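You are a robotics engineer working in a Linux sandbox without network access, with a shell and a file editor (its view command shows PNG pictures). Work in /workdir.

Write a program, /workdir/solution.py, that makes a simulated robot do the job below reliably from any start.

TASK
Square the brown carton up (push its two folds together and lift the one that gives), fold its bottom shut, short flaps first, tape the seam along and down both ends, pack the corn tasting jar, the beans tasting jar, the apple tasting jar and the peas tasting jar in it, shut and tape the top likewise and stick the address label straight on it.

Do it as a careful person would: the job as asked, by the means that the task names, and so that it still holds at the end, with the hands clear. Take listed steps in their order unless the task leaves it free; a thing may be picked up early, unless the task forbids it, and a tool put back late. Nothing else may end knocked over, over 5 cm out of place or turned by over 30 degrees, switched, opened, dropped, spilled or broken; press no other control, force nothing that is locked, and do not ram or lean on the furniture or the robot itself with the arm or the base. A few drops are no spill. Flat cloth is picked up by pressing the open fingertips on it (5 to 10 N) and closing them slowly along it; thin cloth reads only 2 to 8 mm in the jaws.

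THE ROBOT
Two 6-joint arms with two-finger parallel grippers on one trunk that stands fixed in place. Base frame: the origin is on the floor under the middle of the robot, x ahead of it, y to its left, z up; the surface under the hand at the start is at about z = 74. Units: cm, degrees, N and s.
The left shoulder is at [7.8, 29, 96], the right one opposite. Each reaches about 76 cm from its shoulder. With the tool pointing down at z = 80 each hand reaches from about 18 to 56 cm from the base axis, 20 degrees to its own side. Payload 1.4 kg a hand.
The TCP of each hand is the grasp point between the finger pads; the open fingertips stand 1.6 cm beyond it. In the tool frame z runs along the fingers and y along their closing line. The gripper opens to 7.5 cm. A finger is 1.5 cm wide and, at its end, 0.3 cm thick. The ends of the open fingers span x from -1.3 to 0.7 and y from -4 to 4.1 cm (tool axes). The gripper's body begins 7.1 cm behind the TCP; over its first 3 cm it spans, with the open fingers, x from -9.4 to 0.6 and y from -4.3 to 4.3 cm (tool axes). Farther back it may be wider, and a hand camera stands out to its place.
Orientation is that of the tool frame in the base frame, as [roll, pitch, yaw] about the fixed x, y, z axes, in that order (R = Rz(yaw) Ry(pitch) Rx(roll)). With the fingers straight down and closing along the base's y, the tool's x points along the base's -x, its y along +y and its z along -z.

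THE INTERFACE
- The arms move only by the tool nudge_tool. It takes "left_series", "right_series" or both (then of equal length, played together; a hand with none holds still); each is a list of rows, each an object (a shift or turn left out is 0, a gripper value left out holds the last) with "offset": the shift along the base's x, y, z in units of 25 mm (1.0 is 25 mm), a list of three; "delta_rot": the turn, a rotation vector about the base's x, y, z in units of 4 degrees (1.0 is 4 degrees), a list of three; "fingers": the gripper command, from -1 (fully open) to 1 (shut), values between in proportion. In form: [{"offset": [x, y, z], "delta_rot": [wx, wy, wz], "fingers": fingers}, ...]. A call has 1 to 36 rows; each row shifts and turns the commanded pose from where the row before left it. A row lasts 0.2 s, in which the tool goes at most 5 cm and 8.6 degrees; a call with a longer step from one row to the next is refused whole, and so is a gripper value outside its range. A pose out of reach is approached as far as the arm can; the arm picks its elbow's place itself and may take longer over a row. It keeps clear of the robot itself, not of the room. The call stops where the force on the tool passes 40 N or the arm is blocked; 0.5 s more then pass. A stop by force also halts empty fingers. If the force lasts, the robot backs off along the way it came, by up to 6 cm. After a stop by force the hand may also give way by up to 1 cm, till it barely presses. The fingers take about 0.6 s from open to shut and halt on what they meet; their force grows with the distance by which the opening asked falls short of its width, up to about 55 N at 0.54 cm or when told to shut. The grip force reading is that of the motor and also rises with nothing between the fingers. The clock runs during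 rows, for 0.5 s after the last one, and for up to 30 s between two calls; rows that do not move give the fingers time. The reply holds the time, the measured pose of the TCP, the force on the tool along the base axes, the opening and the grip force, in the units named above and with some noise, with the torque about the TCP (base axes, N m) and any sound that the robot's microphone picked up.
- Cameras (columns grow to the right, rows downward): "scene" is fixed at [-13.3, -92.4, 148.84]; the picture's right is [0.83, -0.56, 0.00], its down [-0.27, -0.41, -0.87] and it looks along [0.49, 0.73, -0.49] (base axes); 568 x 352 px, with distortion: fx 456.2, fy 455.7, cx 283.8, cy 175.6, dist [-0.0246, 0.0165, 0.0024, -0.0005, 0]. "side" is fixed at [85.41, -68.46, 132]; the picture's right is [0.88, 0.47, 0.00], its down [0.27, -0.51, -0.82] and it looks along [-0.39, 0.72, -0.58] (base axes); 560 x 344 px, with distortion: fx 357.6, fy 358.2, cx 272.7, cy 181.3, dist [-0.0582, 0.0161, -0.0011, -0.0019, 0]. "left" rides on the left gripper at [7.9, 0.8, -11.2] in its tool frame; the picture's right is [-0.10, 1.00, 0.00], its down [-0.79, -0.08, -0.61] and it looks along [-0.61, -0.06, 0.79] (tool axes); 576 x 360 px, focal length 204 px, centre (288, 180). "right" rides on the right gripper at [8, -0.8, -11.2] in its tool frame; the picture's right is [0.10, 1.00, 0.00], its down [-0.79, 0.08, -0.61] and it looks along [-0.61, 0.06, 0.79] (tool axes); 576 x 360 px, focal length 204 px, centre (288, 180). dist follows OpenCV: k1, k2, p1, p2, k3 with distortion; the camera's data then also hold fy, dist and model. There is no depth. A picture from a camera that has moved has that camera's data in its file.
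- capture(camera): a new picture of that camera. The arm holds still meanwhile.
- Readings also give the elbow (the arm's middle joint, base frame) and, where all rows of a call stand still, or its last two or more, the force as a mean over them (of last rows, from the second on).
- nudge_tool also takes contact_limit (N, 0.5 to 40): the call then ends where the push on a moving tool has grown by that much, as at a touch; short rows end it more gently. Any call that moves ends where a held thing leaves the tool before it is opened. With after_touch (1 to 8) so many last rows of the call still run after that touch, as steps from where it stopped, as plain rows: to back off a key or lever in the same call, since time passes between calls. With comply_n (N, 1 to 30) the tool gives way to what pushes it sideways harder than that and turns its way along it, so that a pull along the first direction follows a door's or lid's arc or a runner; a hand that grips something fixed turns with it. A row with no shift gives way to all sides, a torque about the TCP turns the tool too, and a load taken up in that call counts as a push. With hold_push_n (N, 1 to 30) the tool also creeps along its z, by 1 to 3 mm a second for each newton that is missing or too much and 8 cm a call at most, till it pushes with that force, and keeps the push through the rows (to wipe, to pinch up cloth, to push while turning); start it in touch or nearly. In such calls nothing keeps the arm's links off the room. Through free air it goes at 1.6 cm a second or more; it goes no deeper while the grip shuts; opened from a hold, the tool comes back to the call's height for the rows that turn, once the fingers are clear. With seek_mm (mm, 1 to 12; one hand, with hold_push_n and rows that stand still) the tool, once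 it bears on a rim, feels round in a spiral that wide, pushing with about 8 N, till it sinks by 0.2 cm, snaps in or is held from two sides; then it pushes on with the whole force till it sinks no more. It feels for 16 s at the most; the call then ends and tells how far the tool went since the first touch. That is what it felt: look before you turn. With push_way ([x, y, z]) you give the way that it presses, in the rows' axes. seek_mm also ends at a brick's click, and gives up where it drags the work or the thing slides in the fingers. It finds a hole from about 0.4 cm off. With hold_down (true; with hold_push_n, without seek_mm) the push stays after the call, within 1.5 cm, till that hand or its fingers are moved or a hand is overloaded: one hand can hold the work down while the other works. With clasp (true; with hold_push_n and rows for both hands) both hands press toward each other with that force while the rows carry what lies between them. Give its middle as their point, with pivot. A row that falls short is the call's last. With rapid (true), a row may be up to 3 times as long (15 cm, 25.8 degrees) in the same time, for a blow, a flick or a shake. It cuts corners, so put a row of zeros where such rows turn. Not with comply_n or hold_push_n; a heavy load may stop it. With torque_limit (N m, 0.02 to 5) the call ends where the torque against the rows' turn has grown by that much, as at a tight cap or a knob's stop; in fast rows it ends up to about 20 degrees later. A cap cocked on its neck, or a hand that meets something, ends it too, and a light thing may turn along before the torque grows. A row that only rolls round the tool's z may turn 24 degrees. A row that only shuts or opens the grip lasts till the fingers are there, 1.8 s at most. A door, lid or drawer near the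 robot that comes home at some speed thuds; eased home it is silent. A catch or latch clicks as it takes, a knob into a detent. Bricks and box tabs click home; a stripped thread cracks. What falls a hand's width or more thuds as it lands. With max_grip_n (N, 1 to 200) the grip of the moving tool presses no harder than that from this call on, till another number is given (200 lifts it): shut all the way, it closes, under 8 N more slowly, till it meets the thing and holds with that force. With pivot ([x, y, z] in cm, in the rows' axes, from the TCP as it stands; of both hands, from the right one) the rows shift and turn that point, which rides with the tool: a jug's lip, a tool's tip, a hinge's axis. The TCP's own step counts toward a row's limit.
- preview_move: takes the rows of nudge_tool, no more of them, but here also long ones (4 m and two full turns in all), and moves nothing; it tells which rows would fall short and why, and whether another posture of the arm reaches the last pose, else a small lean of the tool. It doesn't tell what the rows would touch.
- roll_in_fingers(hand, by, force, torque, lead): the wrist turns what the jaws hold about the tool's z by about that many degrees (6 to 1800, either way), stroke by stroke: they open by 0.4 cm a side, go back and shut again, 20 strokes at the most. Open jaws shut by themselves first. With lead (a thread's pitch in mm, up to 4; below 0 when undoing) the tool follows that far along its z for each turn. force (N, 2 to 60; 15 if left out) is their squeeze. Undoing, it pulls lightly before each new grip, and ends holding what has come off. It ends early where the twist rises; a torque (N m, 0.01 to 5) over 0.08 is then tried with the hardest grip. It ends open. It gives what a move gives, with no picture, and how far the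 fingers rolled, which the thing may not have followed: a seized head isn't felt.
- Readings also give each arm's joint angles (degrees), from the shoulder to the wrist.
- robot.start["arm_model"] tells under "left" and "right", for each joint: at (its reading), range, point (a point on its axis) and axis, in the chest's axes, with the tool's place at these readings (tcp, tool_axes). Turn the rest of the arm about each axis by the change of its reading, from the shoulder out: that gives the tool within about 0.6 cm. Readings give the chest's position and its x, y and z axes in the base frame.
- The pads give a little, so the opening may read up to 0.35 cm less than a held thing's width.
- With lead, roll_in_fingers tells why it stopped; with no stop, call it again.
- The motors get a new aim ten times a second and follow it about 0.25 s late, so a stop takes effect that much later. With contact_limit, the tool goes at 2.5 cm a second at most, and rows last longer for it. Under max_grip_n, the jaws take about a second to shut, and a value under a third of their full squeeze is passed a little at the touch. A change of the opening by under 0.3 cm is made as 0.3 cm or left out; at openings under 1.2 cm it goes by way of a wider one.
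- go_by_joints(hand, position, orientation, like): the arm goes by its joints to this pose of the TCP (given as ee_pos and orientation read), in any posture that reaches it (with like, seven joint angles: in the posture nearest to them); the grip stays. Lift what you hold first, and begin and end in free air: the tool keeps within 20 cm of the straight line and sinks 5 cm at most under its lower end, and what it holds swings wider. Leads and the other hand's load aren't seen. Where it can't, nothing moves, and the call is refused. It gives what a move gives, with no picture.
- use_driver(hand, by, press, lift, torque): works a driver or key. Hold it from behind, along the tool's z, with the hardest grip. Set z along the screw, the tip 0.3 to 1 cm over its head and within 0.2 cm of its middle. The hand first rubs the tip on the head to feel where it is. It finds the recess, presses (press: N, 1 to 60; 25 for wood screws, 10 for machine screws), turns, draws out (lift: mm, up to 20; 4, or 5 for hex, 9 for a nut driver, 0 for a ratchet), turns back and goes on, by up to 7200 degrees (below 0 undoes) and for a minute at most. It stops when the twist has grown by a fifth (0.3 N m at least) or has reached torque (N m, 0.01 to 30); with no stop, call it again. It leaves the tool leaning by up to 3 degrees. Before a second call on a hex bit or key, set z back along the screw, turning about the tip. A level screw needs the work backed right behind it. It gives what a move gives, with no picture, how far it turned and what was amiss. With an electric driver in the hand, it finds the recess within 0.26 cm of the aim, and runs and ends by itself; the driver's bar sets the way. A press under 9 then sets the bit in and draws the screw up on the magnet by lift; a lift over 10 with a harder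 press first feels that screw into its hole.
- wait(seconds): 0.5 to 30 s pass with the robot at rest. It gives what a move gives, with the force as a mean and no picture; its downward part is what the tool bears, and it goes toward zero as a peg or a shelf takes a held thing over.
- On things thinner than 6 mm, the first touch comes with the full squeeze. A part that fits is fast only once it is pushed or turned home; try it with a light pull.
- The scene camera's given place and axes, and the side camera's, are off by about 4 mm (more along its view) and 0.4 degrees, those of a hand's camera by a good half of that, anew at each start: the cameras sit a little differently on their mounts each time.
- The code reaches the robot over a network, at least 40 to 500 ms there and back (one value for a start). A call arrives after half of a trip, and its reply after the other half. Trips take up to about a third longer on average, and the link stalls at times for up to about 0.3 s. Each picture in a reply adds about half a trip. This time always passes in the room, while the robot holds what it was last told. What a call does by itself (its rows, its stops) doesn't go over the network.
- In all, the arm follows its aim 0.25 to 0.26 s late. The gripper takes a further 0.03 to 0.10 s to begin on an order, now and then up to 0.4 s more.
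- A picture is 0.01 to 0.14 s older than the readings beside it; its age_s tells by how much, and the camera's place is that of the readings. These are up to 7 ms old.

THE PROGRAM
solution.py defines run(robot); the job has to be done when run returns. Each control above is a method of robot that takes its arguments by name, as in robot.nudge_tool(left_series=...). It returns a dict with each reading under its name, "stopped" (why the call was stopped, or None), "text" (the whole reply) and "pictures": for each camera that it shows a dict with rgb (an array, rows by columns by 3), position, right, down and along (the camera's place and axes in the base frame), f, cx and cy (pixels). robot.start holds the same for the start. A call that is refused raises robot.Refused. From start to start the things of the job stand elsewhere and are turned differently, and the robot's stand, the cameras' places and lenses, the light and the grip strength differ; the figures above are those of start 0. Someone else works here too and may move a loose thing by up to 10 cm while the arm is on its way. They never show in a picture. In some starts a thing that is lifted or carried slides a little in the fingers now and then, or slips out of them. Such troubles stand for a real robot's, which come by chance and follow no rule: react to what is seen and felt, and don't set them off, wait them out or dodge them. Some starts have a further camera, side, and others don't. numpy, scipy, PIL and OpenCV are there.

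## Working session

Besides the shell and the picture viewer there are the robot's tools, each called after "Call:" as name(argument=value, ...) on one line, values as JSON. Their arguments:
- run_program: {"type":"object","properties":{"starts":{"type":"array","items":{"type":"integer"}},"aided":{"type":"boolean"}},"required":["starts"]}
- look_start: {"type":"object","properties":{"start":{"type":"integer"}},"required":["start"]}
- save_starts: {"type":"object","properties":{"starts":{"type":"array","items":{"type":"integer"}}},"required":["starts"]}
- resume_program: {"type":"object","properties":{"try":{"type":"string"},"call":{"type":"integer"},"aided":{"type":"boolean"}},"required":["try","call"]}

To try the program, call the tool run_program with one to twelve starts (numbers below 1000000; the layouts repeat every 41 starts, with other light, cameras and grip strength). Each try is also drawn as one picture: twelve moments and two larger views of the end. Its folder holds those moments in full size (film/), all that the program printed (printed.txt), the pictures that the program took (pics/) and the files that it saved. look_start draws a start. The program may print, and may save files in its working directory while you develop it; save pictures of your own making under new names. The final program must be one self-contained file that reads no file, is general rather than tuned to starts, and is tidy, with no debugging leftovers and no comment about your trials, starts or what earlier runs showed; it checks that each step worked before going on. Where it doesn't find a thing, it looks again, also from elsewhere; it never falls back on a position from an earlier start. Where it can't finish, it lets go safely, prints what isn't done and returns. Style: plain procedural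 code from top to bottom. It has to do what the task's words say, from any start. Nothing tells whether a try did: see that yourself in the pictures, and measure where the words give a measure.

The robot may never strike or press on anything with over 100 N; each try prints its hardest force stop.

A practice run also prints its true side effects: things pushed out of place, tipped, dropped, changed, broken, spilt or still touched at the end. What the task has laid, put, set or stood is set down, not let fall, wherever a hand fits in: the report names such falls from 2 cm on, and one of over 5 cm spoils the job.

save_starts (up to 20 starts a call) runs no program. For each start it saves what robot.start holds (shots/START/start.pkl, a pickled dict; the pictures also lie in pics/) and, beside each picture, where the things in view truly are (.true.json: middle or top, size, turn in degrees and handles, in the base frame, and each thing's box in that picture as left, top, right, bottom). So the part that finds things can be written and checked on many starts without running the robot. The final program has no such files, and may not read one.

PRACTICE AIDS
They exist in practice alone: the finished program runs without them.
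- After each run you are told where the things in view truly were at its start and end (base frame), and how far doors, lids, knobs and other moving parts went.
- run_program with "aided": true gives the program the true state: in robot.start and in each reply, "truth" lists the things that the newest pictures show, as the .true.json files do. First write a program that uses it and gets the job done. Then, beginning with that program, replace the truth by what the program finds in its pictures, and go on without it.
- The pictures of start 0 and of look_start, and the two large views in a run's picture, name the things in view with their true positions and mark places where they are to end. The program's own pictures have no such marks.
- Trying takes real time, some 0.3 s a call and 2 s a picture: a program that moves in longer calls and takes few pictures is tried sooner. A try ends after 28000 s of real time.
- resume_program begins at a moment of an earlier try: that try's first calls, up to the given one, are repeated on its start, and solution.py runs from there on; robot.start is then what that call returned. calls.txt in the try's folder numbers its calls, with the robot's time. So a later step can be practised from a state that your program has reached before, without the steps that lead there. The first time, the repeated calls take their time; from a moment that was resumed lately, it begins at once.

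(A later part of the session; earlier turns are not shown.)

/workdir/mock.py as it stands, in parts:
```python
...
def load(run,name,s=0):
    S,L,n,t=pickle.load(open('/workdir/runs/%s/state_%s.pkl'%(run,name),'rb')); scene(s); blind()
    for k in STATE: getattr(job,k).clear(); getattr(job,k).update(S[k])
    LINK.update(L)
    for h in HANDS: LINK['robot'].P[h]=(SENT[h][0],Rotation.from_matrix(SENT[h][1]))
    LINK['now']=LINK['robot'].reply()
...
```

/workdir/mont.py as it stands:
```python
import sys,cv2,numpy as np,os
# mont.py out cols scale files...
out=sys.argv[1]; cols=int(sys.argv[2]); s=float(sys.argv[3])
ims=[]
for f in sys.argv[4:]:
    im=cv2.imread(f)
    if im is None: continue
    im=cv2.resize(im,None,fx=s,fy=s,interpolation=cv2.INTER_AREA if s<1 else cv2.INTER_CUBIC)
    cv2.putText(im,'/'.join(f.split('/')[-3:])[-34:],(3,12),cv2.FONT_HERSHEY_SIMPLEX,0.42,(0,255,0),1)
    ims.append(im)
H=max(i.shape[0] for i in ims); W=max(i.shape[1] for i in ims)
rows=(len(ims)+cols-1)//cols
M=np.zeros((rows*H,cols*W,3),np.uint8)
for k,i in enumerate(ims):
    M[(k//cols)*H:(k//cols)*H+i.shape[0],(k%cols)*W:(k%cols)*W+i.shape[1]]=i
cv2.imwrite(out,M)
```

```bash
cd /workdir && cat dev.py mock.py replay.py; cat tmp/sol_main.py; cat src/pb_run.py; cat ed.py tt.sh
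```

```text
import sys,pickle,time,os,traceback
sys.path.insert(0,'/workdir')
import job
from job import *
np.set_printoptions(precision=2,suppress=True,linewidth=170)
TRUE={}
def tone(rgb):
    red, green, blue = cv2.split(np.log(cv2.GaussianBlur(rgb.astype(np.float32), (0, 0), 0.6) + 12))
    return cv2.merge([green, 3 * (red - green), 1.5 * (green - blue)])
def slim(views): return [{k:(x.astype(np.float16) if k=='clear' else x) for k,x in v.items() if k!='tone'} for v in views]
def fat(views): return [dict(v,clear=v['clear'].astype(np.float32),tone=tone(v['rgb'])) for v in views]
class Spy:
    def __init__(s,robot): s.robot=robot; s.start=robot.start; s.n=0; s.note(robot.start)
    def note(s,r):
        for t in r.get('truth',[]): TRUE[t['name'].replace('brown carton ','')]=dict(t,call=s.n)
        for l in r.get('text','').split('\n'):
            if s.n and l and not l.startswith(('left_','right_','clock','chest','stopped','picture','A new','truth')) and 'joints allow' not in l and not(l.startswith('heard') and 'thud' not in l and 'snap' not in l) and 'left_ee_pos' in r:
                print('  NOTE',s.n,l.replace(' hand out of reach, approached as far as the arm can','').replace('a rip','r')[:200])
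    def __getattr__(s,name):
        def call(**kw):
            s.n+=1; r=getattr(s.robot,name)(**kw)
            if name!='capture': r.pop('truth',None); s.moved=s.n
            if r.get('stopped'): print('  STOP',s.n,str(r['stopped'])[:80])
            s.note(r); return r
        return call
def true_places(T):
    P={}
    if 'inside' in T:
        i=T['inside']; P['flat carton']=np.r_[(np.array(i['top'])+4*heading(i['yaw']+90)+6.75*heading(i['yaw']))[:2],i['yaw']]
    for k,n,d in [('board','tasting jar board',0),('label','address label',90),('gun','red tape gun',0)]+[(j,j+' tasting jar',0) for j in ('corn','beans','apple','peas')]:
        if n in T: P[k]=np.r_[T[n]['centre'][:2],T[n]['yaw']+d]
    return P
def true_carton(tag='',brief=False):
    T={k:t for k,t in TRUE.items() if t['call']>LINK['robot'].moved}; sh=None
    for n in ('left wall','right wall','back wall'):
        if n in T: sh=T[n]['now'] if n!='back wall' else 180-T[n]['now']
    if sh is None: return print(tag,'no truth')
    k=np.cos(sh*DEG)*6.8; s=np.sin(sh*DEG); W={'front':(-k,-6.9*s,4.55),'back':(k,6.9*s,4.55),'left':(-9.7,0,4.2),'right':(9.7,0,4.2)}; A=[]; B=[]
    for w,(a,b,h) in W.items():
        n='brown carton' if w=='front' else w+' wall'
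        if n in T: A.append([a,b,0]); B.append(T[n]['centre'])
        for e,sg in (('top',-1),('bottom',1)):
            if '%s %s flap'%(w,e) in T: A.append([a,b,sg*h]); B.append(T['%s %s flap'%(w,e)]['pivot'])
    A=np.array(A); B=np.array(B); M=Rotation.align_vectors(B-B.mean(0),A-A.mean(0))[0].as_matrix(); O=B.mean(0)-M@A.mean(0)
    o,ax=carton_frame(); end='bottom' if M[:,2]@ax[:,2]>0 else 'top'; f=[]
    for d in (X,Y,-X,-Y):
        w=max(W,key=lambda w:unit(M@[*W[w][:2],0])@ax@d); t=T.get('%s %s flap'%(w,end)); f.append('%d'%round(t['now']) if t else '?')
    x=M[:,0]*np.sign(M[:,0]@ax[:,0]); z=M[:,2]*np.sign(M[:,2]@ax[:,2]); r=Rotation.from_matrix(np.c_[x,np.cross(z,x),z]@ax.T).as_rotvec(degrees=True)
    if brief: return print(tag,'| d%.1f %.1f %.1f r%d %d %d s%d'%(*(O-o)@ax,*r.round(),sh),*f)
    st=CARTON['state']; print(tag,'n%d t%d'%(LINK['robot'].n,LINK['now']['clock']),'est %.1f %.1f y%d s%d'%tuple(st[:4]),*st[4:].round().astype(int),'| true d%.1f %.1f %.1f r%d %d %d s%d'%(*(O-o),*r.round(),sh),*f)
SCORE=[0]
def spy_on():
    f0,s0=job.fit,job.see_carton
    def fit(*a,**k):
        r=f0(*a,**k); SCORE[0]=r[1]; return r
    def see(*a,**k):
        try: return s0(*a,**k)
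        finally: true_carton('see %.2f'%SCORE[0])
    job.fit,job.see_carton=fit,see; n0=job.send; l0=job.settle
    def trace(*a): print(LINK['robot'].n,*a,file=open('trace.txt','a'))
    def send(tracks,**k):
        r=n0(tracks,**k); f=[x.name for x in traceback.extract_stack() if x.name not in('send','go','move','both')][-1]
        trace(f,*['%s tip%s d%s F%s T%s w%.1f'%(h[0],(here(h).p+1.6*here(h).R[:,2]).round(1),(here(h).p-AIM[h].p).round(1),reading(h,'force').round().astype(int),reading(h,'wrist_torque').round(1),reading(h,'grip_width')) for h in tracks]); return r
    def settle(v,k,p):
        r=l0(v,k,p); trace('settle',k,len(v),r[0].round(1),'%.2f'%r[1]); return r
    k0=job.look
    def look_(c):
        r=k0(c); pickle.dump((LINK['robot'].n,{k:v for k,v in LINK['now'].items() if k[:4] in('left','righ')},{k:getattr(job,k) for k in STATE}),open('looks.pkl','ab')); return r
    job.send,job.settle,job.look=send,settle,look_
STATE=('SENT','AIM','HELD','FAULT','PLACE','SOLID','CARTON')
def save(name):
    pickle.dump(({k:getattr(job,k) for k in STATE},{k:v for k,v in LINK.items() if k not in('robot','now')},LINK['robot'].n,LINK['now']['clock']),open('state_%s.pkl'%name,'wb')); print('== %s n%d t%d'%(name,LINK['robot'].n,LINK['now']['clock']))
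def restore(robot):
    import glob
    for f in sorted(glob.glob('/workdir/runs/*/state_*.pkl'),reverse=True):
        S,L,n,t=pickle.load(open(f,'rb'))
        if abs(t-robot.start['clock'])<0.25 and all(norm(S['SENT'][h][0]-robot.start[h+'_ee_pos'])<6 for h in HANDS):
            for k in STATE: getattr(job,k).clear(); getattr(job,k).update(S[k])
            LINK.update(L,robot=robot,now=robot.start); robot.n=robot.moved=n; return f.split('state_')[1][:-4]
    raise RuntimeError('no state for %s'%robot.start['clock'])
def practise(robot,steps):
    out=sys.stdout; sys.stdout=open('log.txt','w',1)
    try: r=practise_(robot,steps)
    finally: sys.stdout=out
    print(r)
def practise_(robot,steps):
    robot=Spy(robot); spy_on(); names=[n for n,_ in steps]
    if robot.start['clock']>1: steps=steps[names.index(restore(robot))+1:]
    else: connect(robot)
    for n,f in steps:
        try: f()
        except Exception as e:
            m=' '.join(['FAILED',n,'n%d'%robot.n,repr(e)[:200]]+['%s:%d'%(x.name,x.lineno) for x in traceback.extract_tb(e.__traceback__)[1:] if 'job' in x.filename and x.name not in('need','go','move')]); print(m); save('failed'); [look(h) for h in HANDS]; fixed_views(); 'state' in CARTON and true_carton('end'); return m
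        LINK['now']=robot.wait(seconds=0.5); save(n)
    return 'done'
def short(tag=''):
    for c in ('scene','side','left','right'):
        if c in LINK['cameras']:
            LINK['robot'].capture(camera=c)
            if sum(t['call']>LINK['robot'].moved for k,t in TRUE.items() if 'flap' in k)>=7: break
    true_carton(tag,True)
def watch(*names,every=99):
    m0=job.move
    def move(ways,**k):
        if not any(x.name in names for x in traceback.extract_stack()[-4:]): return m0(ways,**k)
        for i in range(0,len(list(ways.values())[0]),every):
            r=m0({h:w[i:i+every] for h,w in ways.items()},**k); o,ax=carton_frame()
            short(' '.join('%s%s F%s'%(h[0],((here(h).p+1.6*here(h).R[:,2]-o)@ax).round(1),(reading(h,'force')@ax).round().astype(int)) for h in ways).replace('  ',' ').replace('[ ','['))
        return r
    job.move=move
def log_rolls():
    r0=job.roll
    def roll(*a,**k):
        r=r0(*a,**k); o,ax=held_frame('right',here('right')); A=carton_frame()[1]; side=((o+ax@ROLLER-carton_top())@A)[1]
        print(LINK['robot'].n,*['%g'%x for x in np.round(a[-1],1)],'-> %.1f %.1f y%.1f'%(*r,side),'F%d %d'%tuple((reading('right','force')@A)[::2]),'T%.2f'%(reading('right','wrist_torque')@A)[1],'l%d'%(np.arcsin(ax[:,0]@A[:,0])/DEG),'a%d %d'%tuple((ax[:,2]@A)[::2]/DEG),'rip'*LINK['now']['text'].split('heard')[-1].count(' rip')*heard('rip'),'snap'*heard('snap')); return r
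    job.roll=roll
def log_checks():
    t0=job.tape_shown
    def ts(*a):
        r=t0(*a); print('shown',r.round(2)); return r
    job.tape_shown=ts
    h0=job.see_in_hand
    def sih(hand,kind,*a):
        b=HELD[hand]['frame']; r=h0(hand,kind,*a); c=HELD[hand]['frame']; m=np.array([0,0,KINDS[kind].height])
        print('inhand',kind,'%.2f'%r,(c[0]+c[1]@m-b[0]-b[1]@m).round(1),Rotation.from_matrix(c[1]@b[1].T).as_rotvec(degrees=True).round()); return r
    job.see_in_hand=sih
def steps():
    return ([('found',lambda:find_things(survey())),('squared',job.square_up),('stood',lambda:job.stand_up('on legs')),('short',job.fold_short_flaps),('folded',job.fold_long_flaps),
      ('taped',job.tape_seam),('turned',job.turn_over)]+[(j,lambda k=k:job.pack_jar(k)) for j,k in zip(JARS,SLOTS)]
      +[('drawn',lambda:job.draw_carton(PLACE['work'])),('short2',job.fold_short_flaps),('folded2',job.fold_long_flaps),('taped2',job.tape_seam)]+([('labelled',job.stick_label)] if hasattr(job,'stick_label') else []))

def log_label():
    s0=job.see_label
    def sl(v,m,y,*a):
        r=s0(v,m,y,*a); t=TRUE['address label']; print('label n%d'%LINK['robot'].n,'exp',m.round(1),round(y,1),'seen',r[0].round(1),'%.2f'%r[1],'true',t['centre'],t['yaw']+90,t['foot_top_z'],t['call']); return r
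    job.see_label=sl
from dev import *
class Mock:
    def __init__(s,start=0):
        d=pickle.load(open('/workdir/shots/%d/start.pkl'%start,'rb')); s.start=d; s.t=0; s.n=0; s.stop=0.3; s.w={h:7.5 for h in HANDS}
        s.P={h:(np.array(d[h+'_ee_pos']),Rotation.from_euler('xyz',d[h+'_orientation'],degrees=True)) for h in HANDS}
    def reply(s):
        r={'stopped':None,'text':'','clock':s.t}
        for h in HANDS: r.update({h+'_ee_pos':s.P[h][0],h+'_orientation':s.P[h][1].as_euler('xyz',degrees=True),h+'_grip_width':s.w[h],h+'_force':[0,0,0],h+'_wrist_torque':[0,0,0],h+'_grip_force':0})
        return r
    def nudge_tool(s,**kw):
        s.n+=1
        for h in HANDS:
            for row in kw.get(h+'_series',[]):
                assert norm(np.array(row['offset']))<=2 and norm(np.array(row['delta_rot']))<=2.15 and len(kw[h+'_series'])<=36
                s.P[h]=(s.P[h][0]+2.5*np.array(row['offset']),Rotation.from_rotvec(4*np.array(row['delta_rot']),degrees=True)*s.P[h][1]); s.w[h]=max((1-row['fingers'])*3.75,s.stop)
        for h in HANDS:
            if h+'_series' in kw and AIM[h].push.any():
                q=joints_for(h,*SENT[h])[0]-SERVO_GIVE*joint_torques(h,commanded(h,AIM[h])[1],AIM[h].push); p,R=frames(h,q)[:2]; s.P[h]=(p,Rotation.from_matrix(R))
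            elif h+'_series' in kw: s.P[h]=(SENT[h][0],Rotation.from_matrix(SENT[h][1]))
        s.t+=0.7+0.2*max(len(kw.get(h+'_series',[])) for h in HANDS); return s.reply()
    def wait(s,seconds): s.t+=seconds; return s.reply()
    def capture(s,camera): return {'pictures':s.start['pictures']}
from tr import truth
def scene(s):
    "the things of a layout, from the saved truth"
    for d in (AIM,HELD,PLACE,SOLID,CARTON): d.clear()
    connect(Mock(s)); P=true_places({k.replace('brown carton ',''):t for k,t in truth(s).items()}); R=pickle.load(open('/workdir/tmp/rooms.pkl','rb'))[s]
    P.setdefault('gun',R['gun'])
    for j in JARS: P.setdefault(j,P['board'])
    for n,p in P.items(): note(n,p)
    c=PLACE['corner']=R['corner']; A=spin(Z,c[2]); SOLID['table']=[box([60,0,64],[60,120,10])]; SOLID['wall']=[box(level(c,100)+9*A[:,1],[100,10,60],A)]
    B=A@spin(Y,31); SOLID['placard']=[box(np.maximum(level(c,74)+A@[45,-67,0],[63,-99,0])+B@[3,0,15],[3,23,16],B)]
    for h in HANDS: 
        w=way_at(h,PARK[h],7.5); LINK['robot'].P[h]=(w.p,Rotation.from_matrix(w.R)); LINK['now']=LINK['robot'].reply(); take_as_aim(h)
def blind():
    job.look=lambda c:None; job.look_again=lambda *a:0; job.locate=lambda v,k,p,*a,**kw:(p,1)
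    def see(hand,loose=1,folds=6,views=None):
        if not views: glance(hand,carton_frame()[0])
        return 0
    job.norm_=job.norm
    job.see_carton=see; c0=job.choose
    def ch(*a,**k):
        r=c0(*a,**k); CH[sys._getframe(1).f_code.co_name+':%d'%sys._getframe(1).f_lineno+a[0][0]]=r; return r
    job.choose=ch
CH={}
def load(run,name,s=0):
    S,L,n,t=pickle.load(open('/workdir/runs/%s/state_%s.pkl'%(run,name),'rb')); scene(s); blind()
    for k in STATE: getattr(job,k).clear(); getattr(job,k).update(S[k])
    LINK.update(L)
    for h in HANDS: LINK['robot'].P[h]=(SENT[h][0],Rotation.from_matrix(SENT[h][1]))
    LINK['now']=LINK['robot'].reply()
def why(hand,ways,other=None,boxes=None):
    w=stack(ways); _,q,sp=commanded(hand,w); A=arm_balls(hand,q,w.gap); out=['spare',sp.round().astype(int),'own %.1f'%A[2].min(),'box %.1f'%(distance(A[0],boxes or others())-A[1]).min(),'q',q[sp.argmin()].round().astype(int)]
    if other:
        o=stack(other); B=arm_balls(OTHER[hand],commanded(OTHER[hand],o)[1],o.gap); b=between(A,B); k=b.argmin(); f=lambda r:r+1.5*(r>3.5)
        D=norm(A[0][k][:,None]-B[0][min(k,len(other)-1)])-f(A[1])[:,None]-f(B[1]); out+=['apart %.1f'%b.min(),k,*np.unravel_index(D.argmin(),D.shape)]
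    print(hand,*out)
def verbose():
    c0=job.choose; L=[]
    def ch(*a,**k):
        r=c0(*a,**k); L.append('%s%s%.1f'%(a[0][0],str(r[0]).replace(' ',''),r[1])); return r
    r0=job.clasping_rooms
    def cr(*a):
        r=r0(*a); L.append('cl%d:%.1f'%(r.argmax(),r.max())); return r
    s0=job.send
    def send(tracks,**k):
        f=[x.name+':%d'%x.lineno for x in traceback.extract_stack() if x.name not in('send','go','move','both','roll')][-1]
        for h,t in tracks.items():
            w=stack(t); _,q,sp=commanded(h,w); A=arm_balls(h,q,w.gap); o=stack(tracks.get(OTHER[h],[AIM[OTHER[h]]])); b=between(A,arm_balls(OTHER[h],commanded(OTHER[h],o)[1],o.gap)).min()
            if (sp.min()<2 or A[2].min()<0.3 or b<0.5) and not f.startswith('travel'): L.append('!%s %s sp%.0f own%.1f ap%.1f'%(f,h[0],sp.min(),A[2].min(),b))
        return s0(tracks,**k)
    ro=job.roll; job.roll=lambda *a,**k:ro(*a,**k)-[0.5*(a[-1][1]>0.1),0]
    job.choose,job.clasping_rooms,job.send=ch,cr,send; job.see_in_hand=lambda *a:1; job.heard=lambda s:2 if s=='rip' else HEAR(); return L
HEAR=lambda c=[0]:(c.__setitem__(0,c[0]+1),c[0]%4==0)[1]
def attempt(f):
    try: f(); return ''
    except RuntimeError as x: return str(x)+str([f.name+':%d'%f.lineno for f in traceback.extract_tb(x.__traceback__)[2:-1]])
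def blame(hand,ways,skip=('table','flat carton','carton')):
    w=stack(ways); _,q,sp=commanded(hand,w); c,r,own=arm_balls(hand,q,w.gap); D={n:distance(c,B)-r for n,B in SOLID.items() if n not in skip}; n=min(D,key=lambda n:D[n].min())
    return '%s sp%d@%d own%.1f %s %.1f@%s'%(hand[0],sp.min(),sp.argmin(),own.min(),n,D[n].min(),tuple(int(x) for x in np.unravel_index(D[n].argmin(),D[n].shape)))
from mock import *
import glob,json
def captures(run):
    n=[int(l.split()[0]) for l in open('/workdir/runs/%s/calls.txt'%run) if 'capture' in l]; f=sorted(glob.glob('/workdir/runs/%s/pics/*.png'%run),key=lambda f:int(f.split('/')[-1].split('_')[0]))
    return dict(zip(n[::-1],f[::-1]))
def picture(f):
    d=json.load(open(f[:-4]+'.json')); d['rgb']=cv2.imread(f)[...,::-1].copy(); return f[:-4].split('_')[-1],d
def true_things(run,n): 
    f=captures(run)[n][:-4]+'.true.json'; return {t['name']:t for t in json.load(open(f))['things']}
LOOK=job.look
def views_of(run,a,b,gap=7.5):
    C=captures(run); M=LINK['robot']; P=[picture(C[n]) for n in sorted(C) if a<=n<=b]; out=[]; S={}
    if os.path.exists('/workdir/runs/%s/looks.pkl'%run):
        f=open('/workdir/runs/%s/looks.pkl'%run,'rb')
        while f.peek(1): x=pickle.load(f); S[x[0]]=x[1:]
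    def pose(c,d):
        s=M.start; p0=s['pictures'][c]; R0=Rotation.from_euler('xyz',s[c+'_orientation'],degrees=True).as_matrix(); A=lambda d:Rotation.from_matrix(np.c_[d['right'],d['down'],d['along']]).as_matrix()
        R=A(d)@A(p0).T@R0; p=np.array(d['position'])-R@R0.T@(np.array(p0['position'])-s[c+'_ee_pos']); M.P[c]=(p,Rotation.from_matrix(R)); M.w[c]=gap; LINK['now']=M.reply(); SENT[c]=(p,R)
    for c,d in P:
        if c in HANDS and len(P)<8: pose(c,d)
    for n,(c,d) in zip([n for n in sorted(C) if a<=n<=b],P):
        if n in S:
            LINK['now']=S[n][0]
            for k in STATE: getattr(job,k).clear(); getattr(job,k).update(S[n][1][k])
        elif c in HANDS: pose(c,d)
        M.capture=lambda camera:{'pictures':{c:d}}; out.append(LOOK(c))
    return out
def overlay(v,*shapes,scale=1):
    im=cv2.resize(v['rgb'][...,::-1],None,fx=scale,fy=scale)
    for sh,col in zip(shapes,((0,0,255),(0,255,0))):
        for e in sh[0][profiles(v,sh,3)[0]]: a,b=((project(v,e)+.5)*scale*16-8).astype(int); cv2.line(im,tuple(a),tuple(b),col,1,16,4)
    return im
import sys; sys.path.insert(0,'/workdir')
from dev import *
def run(robot):
    log_checks(); log_label()
    practise(robot,steps())
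# ---------------------------------------------------------------- the job

def fold_shut():
    draw_carton(PLACE['work'])
    fold_short_flaps()
    fold_long_flaps()


def let_go(hand):
    """Stops pushing, sets down what the hand holds, and takes the hand clear."""
    go(hand, shifted(AIM[hand]), step=0.5)
    if hand in HELD:
        home = shifted(HELD[hand]['home'], gap=0)
        travel(hand, shifted(home, 3 * Z), step=2)
        go(hand, home, step=0.4)
        del HELD[hand]
    set_jaws(hand, min(WIDE, reading(hand, 'grip_width') + 1.5))
    park(hand)


def run(robot):
    steps = [('finding the things', lambda: find_things(survey())), ('squaring the carton', square_up),
             ('standing it up', lambda: stand_up('on legs')), ('folding its bottom', fold_shut),
             ('taping its bottom', tape_seam), ('turning it over', turn_over)]
    steps += [('packing jar %d' % (k + 1), lambda slot=slot: pack_jar(slot)) for k, slot in enumerate(SLOTS)]
    steps += [('folding the top', fold_shut), ('taping the top', tape_seam), ('sticking the label on', stick_label)]
    connect(robot)
    for k, (_, step) in enumerate(steps):
        try:
            step()
        except (RuntimeError, robot.Refused) as trouble:
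            print('Stopped: %s. Not done: %s.' % (trouble, ', '.join(name for name, _ in steps[k:])))
            break
    for hand in HANDS:
        try:
            let_go(hand)
        except (RuntimeError, robot.Refused) as trouble:
            print('The %s hand is not clear: %s.' % (hand, trouble))
def edit(f,*pairs):
    import glob; f=glob.glob('/workdir/src/p%s*'%f)[0]; s=open(f).read()
    for p in pairs:
        if len(p)==2: assert p[0] in s,(f,p[0]); s=s.replace(*p)
        else: a=s.index(p[0]); b=s.index(p[1],a) if p[1] else len(s); s=s[:a]+p[2]+s[b:]
    open(f,'w').write(s)
#!/bin/bash
# tt.sh run from to
awk -v a=$2 -v b=$3 '$1>=a && $1<=b' runs/$1/trace.txt | sed -E 's/ ([lr]) tip/ \1/g; s/ +/ /g; s/\[ /[/g; s/-?0\. /0 /g; s/-?0\.\]/0]/g' | cut -c1-170
```

```bash
cd /workdir && cat src/p7_carry.py src/p8_tape.py
```

```text
# ---------------------------------------------------------------- moving the carton with both hands

def clasping_way(hand, middle, yaw, lean, off=0, squeeze=0):
    """The hand beside the carton, the back of one finger flat on its long wall."""
    out, straight = -SIDE[hand] * heading(yaw + 90), tool(yaw, lean)
    R, spot = straight @ spin(X, -11 * SIDE[hand]), middle + (7.1 + off) * out
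    gap = 1.2 if CARTON['stance'] == 'upright' else WIDE
    return way(spot + 2.5 * straight[:, 2] - R @ [0, (gap / 2 + 0.35) * SIDE[hand], 1.6], R, gap, -squeeze * out, spot)


def clasping_ways(hand, poses, squeeze):
    """The hand's way to the carton, on through the poses (middle, yaw, lean) and off."""
    def beside(pose):
        above = shifted(clasping_way(hand, *pose, 2), np.interp(pose[2], [0, 25], [2, 5]) * Z)
        return [above, clasping_way(hand, *pose, 1.3), clasping_way(hand, *pose)]

    return beside(poses[0]) + [clasping_way(hand, *pose, 0, squeeze) for pose in poses] + beside(poses[-1])[::-1]


def clasping_rooms(paths, squeeze):
    return np.min([room(hand, [clasping_ways(hand, poses, squeeze) for poses in paths], others()) for hand in HANDS], 0)


def carry(plan, squeeze):
    """Clasps the carton and takes it through the poses that the plan gives for where it is then seen."""
    for _ in range(4):
        for hand in HANDS:
            travel(hand, clasping_ways(hand, plan(), squeeze)[0])
        if see_from_here(4) < 1:
            break
    poses = plan()
    ways = {hand: clasping_ways(hand, poses, squeeze) for hand in HANDS}
    for part, step, turn in ((slice(3), 1.2, 5), (slice(3, 4), 0.4, 2), (slice(4, -3), 1.2, 5), (slice(-3, None), 0.8, 3)):
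        move({hand: ways[hand][part] for hand in HANDS}, step=step, turn=turn)


def shift_carton(goal):
    """Slides the carton over the table to the goal (x, y, yaw), unless it is there; when full, it lags in the turn."""
    def plan():
        now, height = CARTON['state'][:3], carton_frame()[0][2] + 1.5
        places = np.linspace(now, goal + np.clip(2 * (goal - now), -lag, lag) * Z, 4)
        paths = [[(level(place, height), place[2], lean) for place in places] for lean in leans]
        return paths[np.argmax(clasping_rooms(paths, squeeze))]

    squeeze, lag, leans = (4, 0, range(0, 71, 10)) if CARTON['stance'] == 'on legs' else (9, 4, range(15, 46, 10))
    for slack in (1, 1, 1.2, 1.5, 2):
        if (np.abs(polar(CARTON['state'][:3]) - polar(goal)) < slack * np.array([1, 2, 2])).all():
            return
        carry(plan, squeeze)
        note_carton(np.r_[goal, CARTON['state'][3:]])
        see_carton('right', 1.2, 4, [look(hand) for hand in HANDS] + fixed_views())
    need(False, 'the carton does not go where it is pushed')


def tipping_poses(lean, high, goal, turn):
    """The way of the clasped spot, so high over the carton's middle: up, round till the open end faces the robot, and down.

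    What the hands' turn falls short of a quarter, the carton makes up between them as it is set down.
    """
    spot, poses = CARTON['state'][:3] - 2 * heading(CARTON['state'][2]), []
    for angle, place in zip(np.linspace(0, turn, 7), np.linspace(spot, goal + high * heading(goal[2]), 7)):
        height = TABLE + 1.5 + dot(heading(angle), np.array([11.1 + high, 11.8, 0]))
        poses.append((level(place, height), place[2], lean - angle))
    landing = level(place, STANCES['on end'][1] + 2.1), goal[2], lean - turn
    return [(level(spot, STANCES['on legs'][1] + high), spot[2], lean)] + poses + [landing]


def tipping_plan():
    """How to clasp the carton, and where to set it on its end so that the right hand can take it on."""
    now, best = CARTON['state'][:3], (-99, None)
    grips = list(product(range(58, 83, 4), (0, 2.2)))
    rooms = clasping_rooms([tipping_poses(*grip, now, 90)[:2] for grip in grips], 8)
    grip = grips[np.argmax(np.minimum(rooms, 1) + [lean / 30 - high / 8 for lean, high in grips])]
    options = [(*grip, now + shift, turn) for shift in product(range(-14, 1, 2), (-3, 0, 3, 6), (-15, 0, 10))
               for turn in (90, 82, 74) if on_table(level(now + shift, 0)) > 7]
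    feet = np.array([outline(goal - 3.3 * heading(goal[2]), 8.1, 7.1) for *_, goal, _ in options])
    rooms = np.minimum(clasping_rooms([tipping_poses(*option) for option in options], 8), distance(feet, others()).min(1) - 0.7)
    rooms = np.minimum(rooms, 1.5) + 0.05 * rooms - [(90 - turn) / 20 for *_, turn in options]
    for k in np.argsort(-rooms)[:30]:
        if rooms[k] > best[0]:
            best = max(best, (min(rooms[k], standing_plan(np.r_[options[k][2], 90], 'on end')[1]), k))
    return options[best[1]]


def turn_over():
    lean, high, goal, turn = tipping_plan()
    carry(lambda: tipping_poses(lean, high, goal, turn), 8)
    note_carton(np.r_[goal, 90, np.zeros(4)], 'on end')
    park('left')
    see_carton('right', 2, 3)
    stand_up('upright')
# ---------------------------------------------------------------- taping

ROLLER = np.array([14.2, -5.05, 76.9])      # the middle of the gun's roller, as the gun lies
END = 11.05                                 # from the carton's middle to the roller's, when that is on a short wall


def frame_of(name):
    return level(PLACE[name], 0), spin(Z, PLACE[name][2])


def holding(hand, origin, axes, force=(0, 0, 0), at=None):
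    """The waypoint that puts the frame of what the hand holds there."""
    offset, turn = HELD[hand]['frame']
    return way(origin - axes @ turn.T @ offset, axes @ turn.T, 0, force, at)


def held_frame(hand, w):
    offset, turn = HELD[hand]['frame']
    return w.p + w.R @ offset, w.R @ turn


def see_in_hand(hand, kind, spread):
    """Measures how the thing sits in the fingers, shifted along and turned about the tool's axes; returns the score."""
    def frame(x):
        turn = Rotation.from_rotvec(x[3:], degrees=True).as_matrix()
        return x[:3] + turn @ held['frame'][0], turn @ held['frame'][1]

    held, now = HELD.pop(hand), here(hand)
    views, HELD[hand] = [look(hand)], held
    x, score = fit(views, lambda x: placed(placed(KINDS[kind].shape, *frame(x)), now.p, now.R), np.zeros(6), spread)
    held['frame'] = frame(x)
    return score


def gun_grip():
    origin, axes = frame_of('gun')
    at = way(origin + axes @ [-6, -1.85, 76.1], axes @ tool(0, 30), 4.9)
    return [shifted(at, 9 * Z), at]


def take_gun():
    above, at = approach('right', gun_grip, lambda: look_again('gun', 'right'))
    go('right', shifted(at, 2 * Z), step=2)
    go('right', at, step=0.5)
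    need(1.4 < set_jaws('right', 0, 5, max_grip_n=200) < 3, 'the tape gun is not gripped')
    origin, axes = frame_of('gun')
    balls = [level(3.9 * X + Y + 2.8 * heading(a), 76.9) for a in range(0, 360, 60)] + [(9, -3.5, 76.9), (13, -3, 76.9)]
    hold('right', at, 4.1, origin + axes @ [3.5, 0, 76.9], origin + np.array(balls) @ axes.T, 2.9)
    HELD['right']['frame'] = (origin - at.p) @ at.R, at.R.T @ axes
    del SOLID['gun']
    go('right', shifted(above, gap=0), step=1.2)
    see_gun()


def see_gun():
    score = see_in_hand('right', 'gun', [0.4, 0.1, 0.4, 0.7, 4, 0.7])
    need(reading('right', 'grip_width') > 1.4 and score > 0.2, 'the tape gun has slipped')


def put_gun_back():
    travel('right', shifted(holding('right', *frame_of('gun')), 9 * Z), step=3)
    see_gun()
    down = holding('right', *frame_of('gun'))
    go('right', shifted(down, 2 * Z), step=1.5)
    go('right', down, down._replace(push=way(down.p, down.R, 0, -2.5 * Z, level(PLACE['gun'], 77)).push), step=0.35, turn=1)
    del HELD['right']
    AIM['right'] = down
    set_jaws('right', 5.5)
    note('gun', PLACE['gun'])
    go('right', shifted(AIM['right'], 9 * Z), step=2)


def carton_top():
    return carton_frame()[0] + (HINGE[1] + 0.18) * Z


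def rolling_way(ahead, up, lean, forward=0, down=0):
    """The gun's roller over the seam, so far ahead of and above the middle of the top, pushing forward and down."""
    yaw = CARTON['state'][2]
    roller, axes = carton_top() + ahead * heading(yaw) + up * Z, spin(Z, yaw) @ spin(Y, 90 - lean) @ spin(X, 90)
    return holding('right', roller - axes @ ROLLER, axes, forward * heading(yaw) - down * Z, roller)


def roll(*spots, step=0.4):
    """Moves the roller through these spots and returns how far ahead and how high it has got."""
    go('right', *[rolling_way(*spot) for spot in spots], step=step, turn=5 * step)
    origin, axes = held_frame('right', here('right'))
    return ((origin + axes @ ROLLER - carton_top()) @ carton_frame()[1])[::2]


def steadying_ways(spots, skews, forward, gun_ways):
    """The left hand's way down to press on the top against the gun, a finger on each side of one of these spots."""
    def plan(ahead, aside, skew, lean):
        R, spot = tool(yaw + skew, lean), carton_top() + carton_frame()[1] @ [ahead, aside, 0]
        gap = 3 if aside else 4.7 / np.cos(skew * DEG)
        w = way(spot - R @ [0.6, 0, 1.6], R, gap, forward * heading(yaw) - 26 * Z, spot)
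        return [shifted(w, 6.5 * Z), shifted(w, Z)] + [w] * len(gun_ways)

    yaw, options = CARTON['state'][2], [spot + grip for spot in spots for grip in product(skews, range(20, 66, 5))]
    grip, _ = choose('left', plan, options, others(), lambda ahead, aside, skew, lean: (abs(ahead) + lean / 10) / 10,
                     near=[carton_boxes(np.r_[CARTON['state'][:4], [90] * 4])], other=gun_ways[:1] * 2 + gun_ways)
    return plan(*grip)[:3]


def tape_wall(wall, first, last, force):
    """Rolls along an end wall from one (height, lean) to another, pressing harder till the tape is heard to unroll."""
    down = np.sign(force)
    for force in force + down * np.array([0, 2, 4]):
        roll((wall, *first), (wall, *first, 0.75 * force))
        ahead, _ = roll((wall, first[0] - down / 2, first[1], force, down), (wall, *last, force, down))
        if heard('rip') and abs(ahead - wall) < 1.5:
            return ahead, force
        roll((wall, *last), (1.15 * wall, *last), (1.15 * wall, *first), step=0.8)
    need(False, 'the tape does not stick to an end of the carton')


def tape_far_end():
    """Sticks the tape on the far wall and rolls it up and over the rim; returns how far ahead that wall is felt."""
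    roll((END + 2.5, -1, 28), (END + 2, -5.7, 19), step=1.5)
    wall, force = tape_wall(END, (-5.7, 17), (-1.3, 24), -6.5)
    for up in np.arange(-0.9, 1.6, 0.35):
        ahead, height = roll((END, up, 25, 0.8 * force, -1))
        if wall - ahead > 0.3:
            break
    over = height + 1.8 - np.sqrt(1.44 - (1.2 - np.clip(wall - ahead, 0, 1.2)) ** 2)
    for lift in (0.2, 0.6, 1.0):
        if roll((wall - 1, over + lift, 26, -3), (wall - 2.3, over + lift, 26, -2, 6))[0] < wall - 1.3:
            return wall
    need(False, 'the tape gun does not get over the carton\'s rim')


def tape_near_end(wall):
    """Rolls the tape over the near rim and down the wall, and tips the gun till its blade cuts."""
    over = roll((wall + 3, 1.2, 51, -1.5, 9))[1]
    roll((wall + 1.6, over, 51, -1.5, 6))
    over = np.clip(over, 0.5, 1.7)
    wall, force = tape_wall(wall, (over - 3, 51), (over - 7.3, 49), 8.5)
    for lean in range(44, 25, -3):
        roll((wall, over - 7.2, lean, 0.9 * force, 1))
        if heard('snap'):
            roll((wall, over - 7, lean), (wall - 2.5, over - 7, lean - 4), (wall - 2.5, 2, 28), step=1)
            return
    need(False, 'the tape is not cut')


def run_tape():
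    first = [rolling_way(END + 2.5, 3.5, 33), rolling_way(END, -5, 17, -8), rolling_way(5, 1.2, 24, 0, 14)]
    steady = approach('left', lambda: steadying_ways(product((-3, -4.5, -6), [0]), range(-50, 1, 10), 3, first), see_from_here)
    go('left', *steady[1:], step=0.5)
    note_carton(np.r_[CARTON['state'][:4], [90] * 4])
    travel('right', rolling_way(END + 2.5, 3.5, 33), step=3)
    see_gun()
    see_from_here(2)
    wall = tape_far_end() - 2 * END
    roll((7.5, 1.2, 25, -1.5, 11), (5, 1.2, 24, -1.5, 14))
    go('left', *steady[1::-1], step=1.2)
    park('left')
    roll((-4, 1.2, 36, -1.5, 14), (-6, 1.2, 51, -1.5, 9))
    last = [rolling_way(-6, 1.2, 51), rolling_way(-END, -5, 51, 8), rolling_way(-END, -5, 30, 8)]
    steady = steadying_ways(product((1, 3, 5), (2, 3.5)), range(-80, 1, 10), -3, last)
    travel('left', steady[0])
    go('left', steady[1], step=1.5)
    go('left', steady[2], step=0.35)
    tape_near_end(wall)
    go('left', *steady[1::-1], step=1.2)
    park('left')


def tape_shown(views, start, end, out):
    """How much more orange than the card beside it each stretch of this line is, on the face that looks out so."""
    origin, axes = carton_top(), carton_frame()[1]
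    points = origin + (np.linspace(start, end, 6)[:, None] + np.outer([-0.6, 0, 0.6, -5.6, -4.8, 4.8, 5.6], Y)) @ axes.T
    shown = [np.zeros(6)]
    for view in views:
        pixels = project(view, points)
        seen = (sample(view['clear'], pixels) > 990).all(1) & (unit(view['at'] - points[:, 1]) @ axes @ out > 0.25)
        orange = sample(view['tone'], pixels)[..., 1:].sum(-1)
        shown.append(seen * (orange[:, :3].min(1) - np.median(orange[:, 3:], axis=1)))
    return np.max(shown, axis=0)


def seam_is_taped():
    """Whether the tape shows along the top and down the near end; the far end is heard to stick."""
    near_rim, views = carton_top() - 9.85 * heading(CARTON['state'][2]), fixed_views()
    for turn in (-15, 15, -45):
        views.append(glance('right', near_rim, 22, turn))
        see_carton('right', 0.7, 3, views)
        along, down = tape_shown(views, -8 * X, 8 * X, Z), tape_shown(views, (-9.85, 0, -1.2), (-9.85, 0, -3), -X)
        if min(along.min(), down.min()) > 0.25:
            return True
    return False


def taping_place():
    """The right wrist only gets round both ends of the carton if that stands just so."""
    radius, turn = (43.5, -20.5) if CARTON['stance'] == 'on legs' else (44.3, -14.5)
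    return clear_place(radius, 30, turn, carton_top() * Z + [(14.3, 0, -3.5), (18.2, 0, 5.5), (1.5, 8.8, -4)])


def tape_seam():
    for _ in range(2):
        shift_carton(taping_place())
        take_gun()
        run_tape()
        put_gun_back()
        if seam_is_taped():
            return
    need(False, 'the seam is not taped')
```

```bash
cd /workdir && ls runs | tail -8; for r in runs/114*; do echo "#### $r"; cut -c1-200 $r/log.txt; done
```

```text
112_start9
113_start9
114_start41
114_start44
114_start60
114_start62
114_start75
114_start77
#### runs/114_start41
== found n46 t81
see 0.46 n71 t141 est 53.5 -18.3 y-86 s91 3 -1 -1 -2 | true d0.1 -0.1 0.0 r0 0 0 s92 0 0 0 0
== squared n72 t144
see 0.48 n76 t147 est 53.5 -18.4 y-86 s93 5 0 1 -2 | true d0.1 -0.0 0.0 r0 0 0 s92 0 0 0 0
see 0.43 n90 t175 est 44.5 -9.3 y-30 s85 1 -1 1 -4 | true d0.2 -0.2 0.1 r0 0 1 s85 0 0 0 -5
== stood n91 t178
see 0.42 n102 t199 est 45.1 -9.4 y-28 s86 49 -2 -3 -5 | true d0.1 -0.0 0.1 r0 0 0 s87 49 -2 2 -5
== short n109 t222
see 0.40 n114 t224 est 45.6 -9.8 y-24 s86 93 -3 97 -7 | true d-0.0 -0.3 0.0 r0 0 1 s87 97 -2 100 -8
see 0.45 n124 t241 est 45.4 -10.1 y-24 s87 89 47 83 -8 | true d0.1 -0.2 0.1 r0 0 1 s87 88 47 84 -8
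see 0.46 n133 t261 est 46.0 -9.7 y-22 s89 89 27 89 89 | true d0.0 -0.2 0.1 r0 0 0 s89 90 26 90 90
see 0.46 n142 t291 est 46.4 -9.6 y-22 s90 85 52 86 52 | true d0.1 -0.2 0.1 r0 0 0 s89 87 52 87 52
== folded n143 t294
see 0.47 n149 t299 est 46.4 -9.6 y-22 s90 84 52 88 52 | true d0.1 -0.2 0.0 r0 0 0 s89 87 52 87 52
see 0.45 n157 t310 est 44.0 -8.6 y6 s89 84 53 89 50 | true d0.1 -0.2 0.1 r0 0 0 s89 87 51 87 51
FAILED taped n163 RuntimeError('the tape gun is not gripped') tape_seam:1773 take_gun:1615
== failed n163 t321
end n167 t321 est 44.0 -8.6 y6 s89 84 53 89 50 | true d0.1 -0.2 0.1 r0 0 0 s89 87 51 87 51
#### runs/114_start44
== found n46 t78
see 0.50 n85 t158 est 38.2 -17.7 y-77 s91 2 0 -1 -2 | true d0.1 -0.3 0.0 r0 0 -1 s92 0 0 0 0
== squared n86 t160
see 0.49 n90 t164 est 38.1 -17.8 y-77 s91 2 1 0 -3 | true d0.2 -0.3 0.0 r0 0 0 s92 0 0 0 0
see 0.29 n108 t203 est 42.9 -12.0 y-30 s91 2 1 0 -3 | true d7.3 -0.3 0.1 r0 0 33 s93 0 -8 -1 0
FAILED stood n108 RuntimeError('the carton is not as it should be') stand_up:1314 see_carton:1048
== failed n108 t203
end n112 t203 est 42.9 -12.0 y-30 s91 2 1 0 -3 | true d7.3 -0.3 0.1 r0 0 33 s93 0 -8 -1 0
#### runs/114_start60
== found n46 t72
  STOP 81 stopped in row 3 (left hand): the force on the tool passed its limit at 40 N (th
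  NOTE 81 stops so far: 1, the hardest at 40 N
FAILED squared n81 RuntimeError('a move was cut short') square_up:1253 overbend:1227
== failed n81 t144
end n85 t144 est 36.6 -25.0 y-95 s91 0 0 0 0 | true d1.2 0.8 0.0 r0 0 1 s84 0 0 0 0
#### runs/114_start62
== found n46 t72
see 0.51 n120 t231 est 42.4 -28.9 y-68 s92 -1 -2 -1 0 | true d0.3 0.3 0.0 r0 0 0 s92 0 0 0 0
== squared n121 t233
see 0.45 n125 t236 est 42.3 -28.8 y-68 s92 1 -1 -1 0 | true d0.3 0.3 0.0 r0 0 0 s92 0 0 0 0
  STOP 128 stopped in row 2 (right hand): the held thing left the tool; the commanded pose 
see 0.51 n140 t260 est 46.2 -22.9 y-29 s89 1 -6 1 1 | true d0.2 0.2 0.1 r0 0 0 s89 0 -5 0 0
== stood n141 t262
see 0.44 n153 t283 est 46.8 -22.9 y-26 s86 46 -3 -3 2 | true d0.2 0.3 0.1 r0 0 0 s87 49 -6 2 0
  STOP 158 stopped in row 15 (right hand): the force on the tool passed its limit at 43 N (
  NOTE 158 stops so far: 1, the hardest at 43 N
FAILED short n158 RuntimeError('a move was cut short') fold_short_flaps:1430
== failed n158 t302
end n162 t302 est 46.8 -22.9 y-26 s86 46 -3 -3 2 | true d1.0 -2.2 0.1 r0 0 4 s86 48 -8 61 -2
#### runs/114_start75
== found n46 t73
see 0.46 n124 t225 est 37.2 -26.2 y-104 s91 -1 -2 -2 -3 | true d0.4 -0.0 0.0 r0 0 0 s92 0 0 0 0
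== squared n125 t227
see 0.46 n129 t230 est 37.2 -26.1 y-104 s92 -2 -2 2 -6 | true d0.3 -0.2 0.0 r0 0 0 s92 0 0 0 0
  STOP 133 stopped in row 3 (right hand): the held thing left the tool; the commanded pose 
see 0.43 n144 t255 est 44.5 -18.9 y-30 s96 3 0 1 -6 | true d0.4 0.0 0.1 r0 0 1 s95 0 0 0 -6
== stood n145 t257
see 0.42 n156 t277 est 44.9 -19.1 y-30 s89 44 2 0 -6 | true d0.3 -0.2 0.1 r0 0 1 s89 47 0 2 -6
== short n163 t300
see 0.41 n168 t301 est 45.3 -19.5 y-28 s87 97 0 96 -8 | true d0.3 -0.4 0.1 r0 0 1 s87 96 -2 98 -8
see 0.41 n178 t316 est 45.3 -19.9 y-27 s87 87 47 88 -9 | true d0.3 0.0 0.1 r0 0 0 s87 88 47 84 -8
see 0.44 n187 t337 est 46.1 -19.4 y-26 s91 92 26 89 90 | true d0.3 -0.2 0.1 r0 0 0 s90 90 26 90 90
see 0.45 n196 t367 est 46.2 -19.5 y-26 s89 85 52 87 53 | true d0.4 -0.2 0.1 r0 0 0 s89 87 52 87 52
== folded n197 t369
see 0.42 n203 t375 est 46.2 -19.6 y-26 s89 86 52 88 53 | true d0.4 -0.1 0.0 r0 0 0 s89 87 52 87 52
see 0.34 n211 t385 est 47.5 -16.8 y0 s87 86 52 88 53 | true d0.4 0.3 0.1 r0 0 -4 s89 87 51 87 51
see 0.34 n217 t389 est 47.5 -16.8 y0 s87 86 52 88 53 | true d0.4 0.3 0.1 r0 0 -4 s89 87 51 87 51
FAILED taped n217 RuntimeError('the carton is not as it should be') tape_seam:1772 shift_carton:1526 carry:1506 see_from_here:1399 see_carton:1048
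== failed n217 t389
end n221 t389 est 47.5 -16.8 y0 s87 86 52 88 53 | true d0.4 0.3 0.1 r0 0 -4 s89 87 51 87 51
#### runs/114_start77
FAILED found n45 RuntimeError('the flat carton is not found') find_things:942
== failed n45 t64
```

```bash
cd /workdir && ./tt.sh 114_start41 157 170; ls runs/114_start41/pics | tail -24; tail -12 runs/114_start41/calls.txt | cut -c1-150; ls runs/114_start41
```

```text
158 travel r[47.6 -54.1 83.6] d[0.3 0.2 -0.2] F[0 0 0] T[0 0 0] w4.9
159 settle gun 1 [53. -53.5 -10.8] 0.48
160 travel r[47.7 -54.2 83.5] d[0.2 0.1 -0.2] F[1 -1 0] T[0 0 0] w4.9
161 take_gun r[49.6 -55.7 78.8] d[2. -1.3 2. ] F[-3 2 17] T[-0.4 0.1 -0.1] w4.9
162 take_gun r[51.4 -57.3 78.5] d[3.6 -2.8 3.6] F[-6 4 24] T[-0.6 0 -0.1] w4.9
163 set_jaws r[51.9 -57.6 78.7] d[4.1 -3.1 3.8] F[-3 0 21] T[-0.1 -0.1 0 ] w0.0
176_right.json
176_right.png
177_scene.json
177_scene.png
178_side.json
178_side.png
183_left.json
183_left.png
184_right.json
184_right.png
185_scene.json
185_scene.png
186_side.json
186_side.png
188_right.json
188_right.png
193_left.json
193_left.png
194_right.json
194_right.png
195_scene.json
195_scene.png
196_side.json
196_side.png
156 311.7 s capture
157 312.1 s capture
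158 315.0 s nudge_tool
159 315.2 s capture
160 316.4 s nudge_tool
161 317.9 s nudge_tool
162 319.5 s nudge_tool
163 321.7 s nudge_tool
164 321.9 s capture
165 322.3 s capture
166 322.7 s capture
167 323.2 s capture
calls.txt
film
film.png
log.txt
pics
printed.txt
solution.py
state_failed.pkl
state_folded.pkl
state_found.pkl
state_short.pkl
state_squared.pkl
state_stood.pkl
trace.txt
```

```bash
cd /workdir && python3 mont.py tmp/a.png 2 1.3 runs/114_start41/pics/{188_right,194_right,186_side,196_side}.png; python3 - <<'E'
import json
for f in ('188_right','196_side'):
    for t in json.load(open('/workdir/runs/114_start41/pics/%s.true.json'%f))['things']:
        if 'gun' in t['name']: print(t)
E
```

```text
Traceback (most recent call last):
  File "<stdin>", line 3, in <module>
FileNotFoundError: [Errno 2] No such file or directory: '/workdir/runs/114_start41/pics/188_right.true.json'
```

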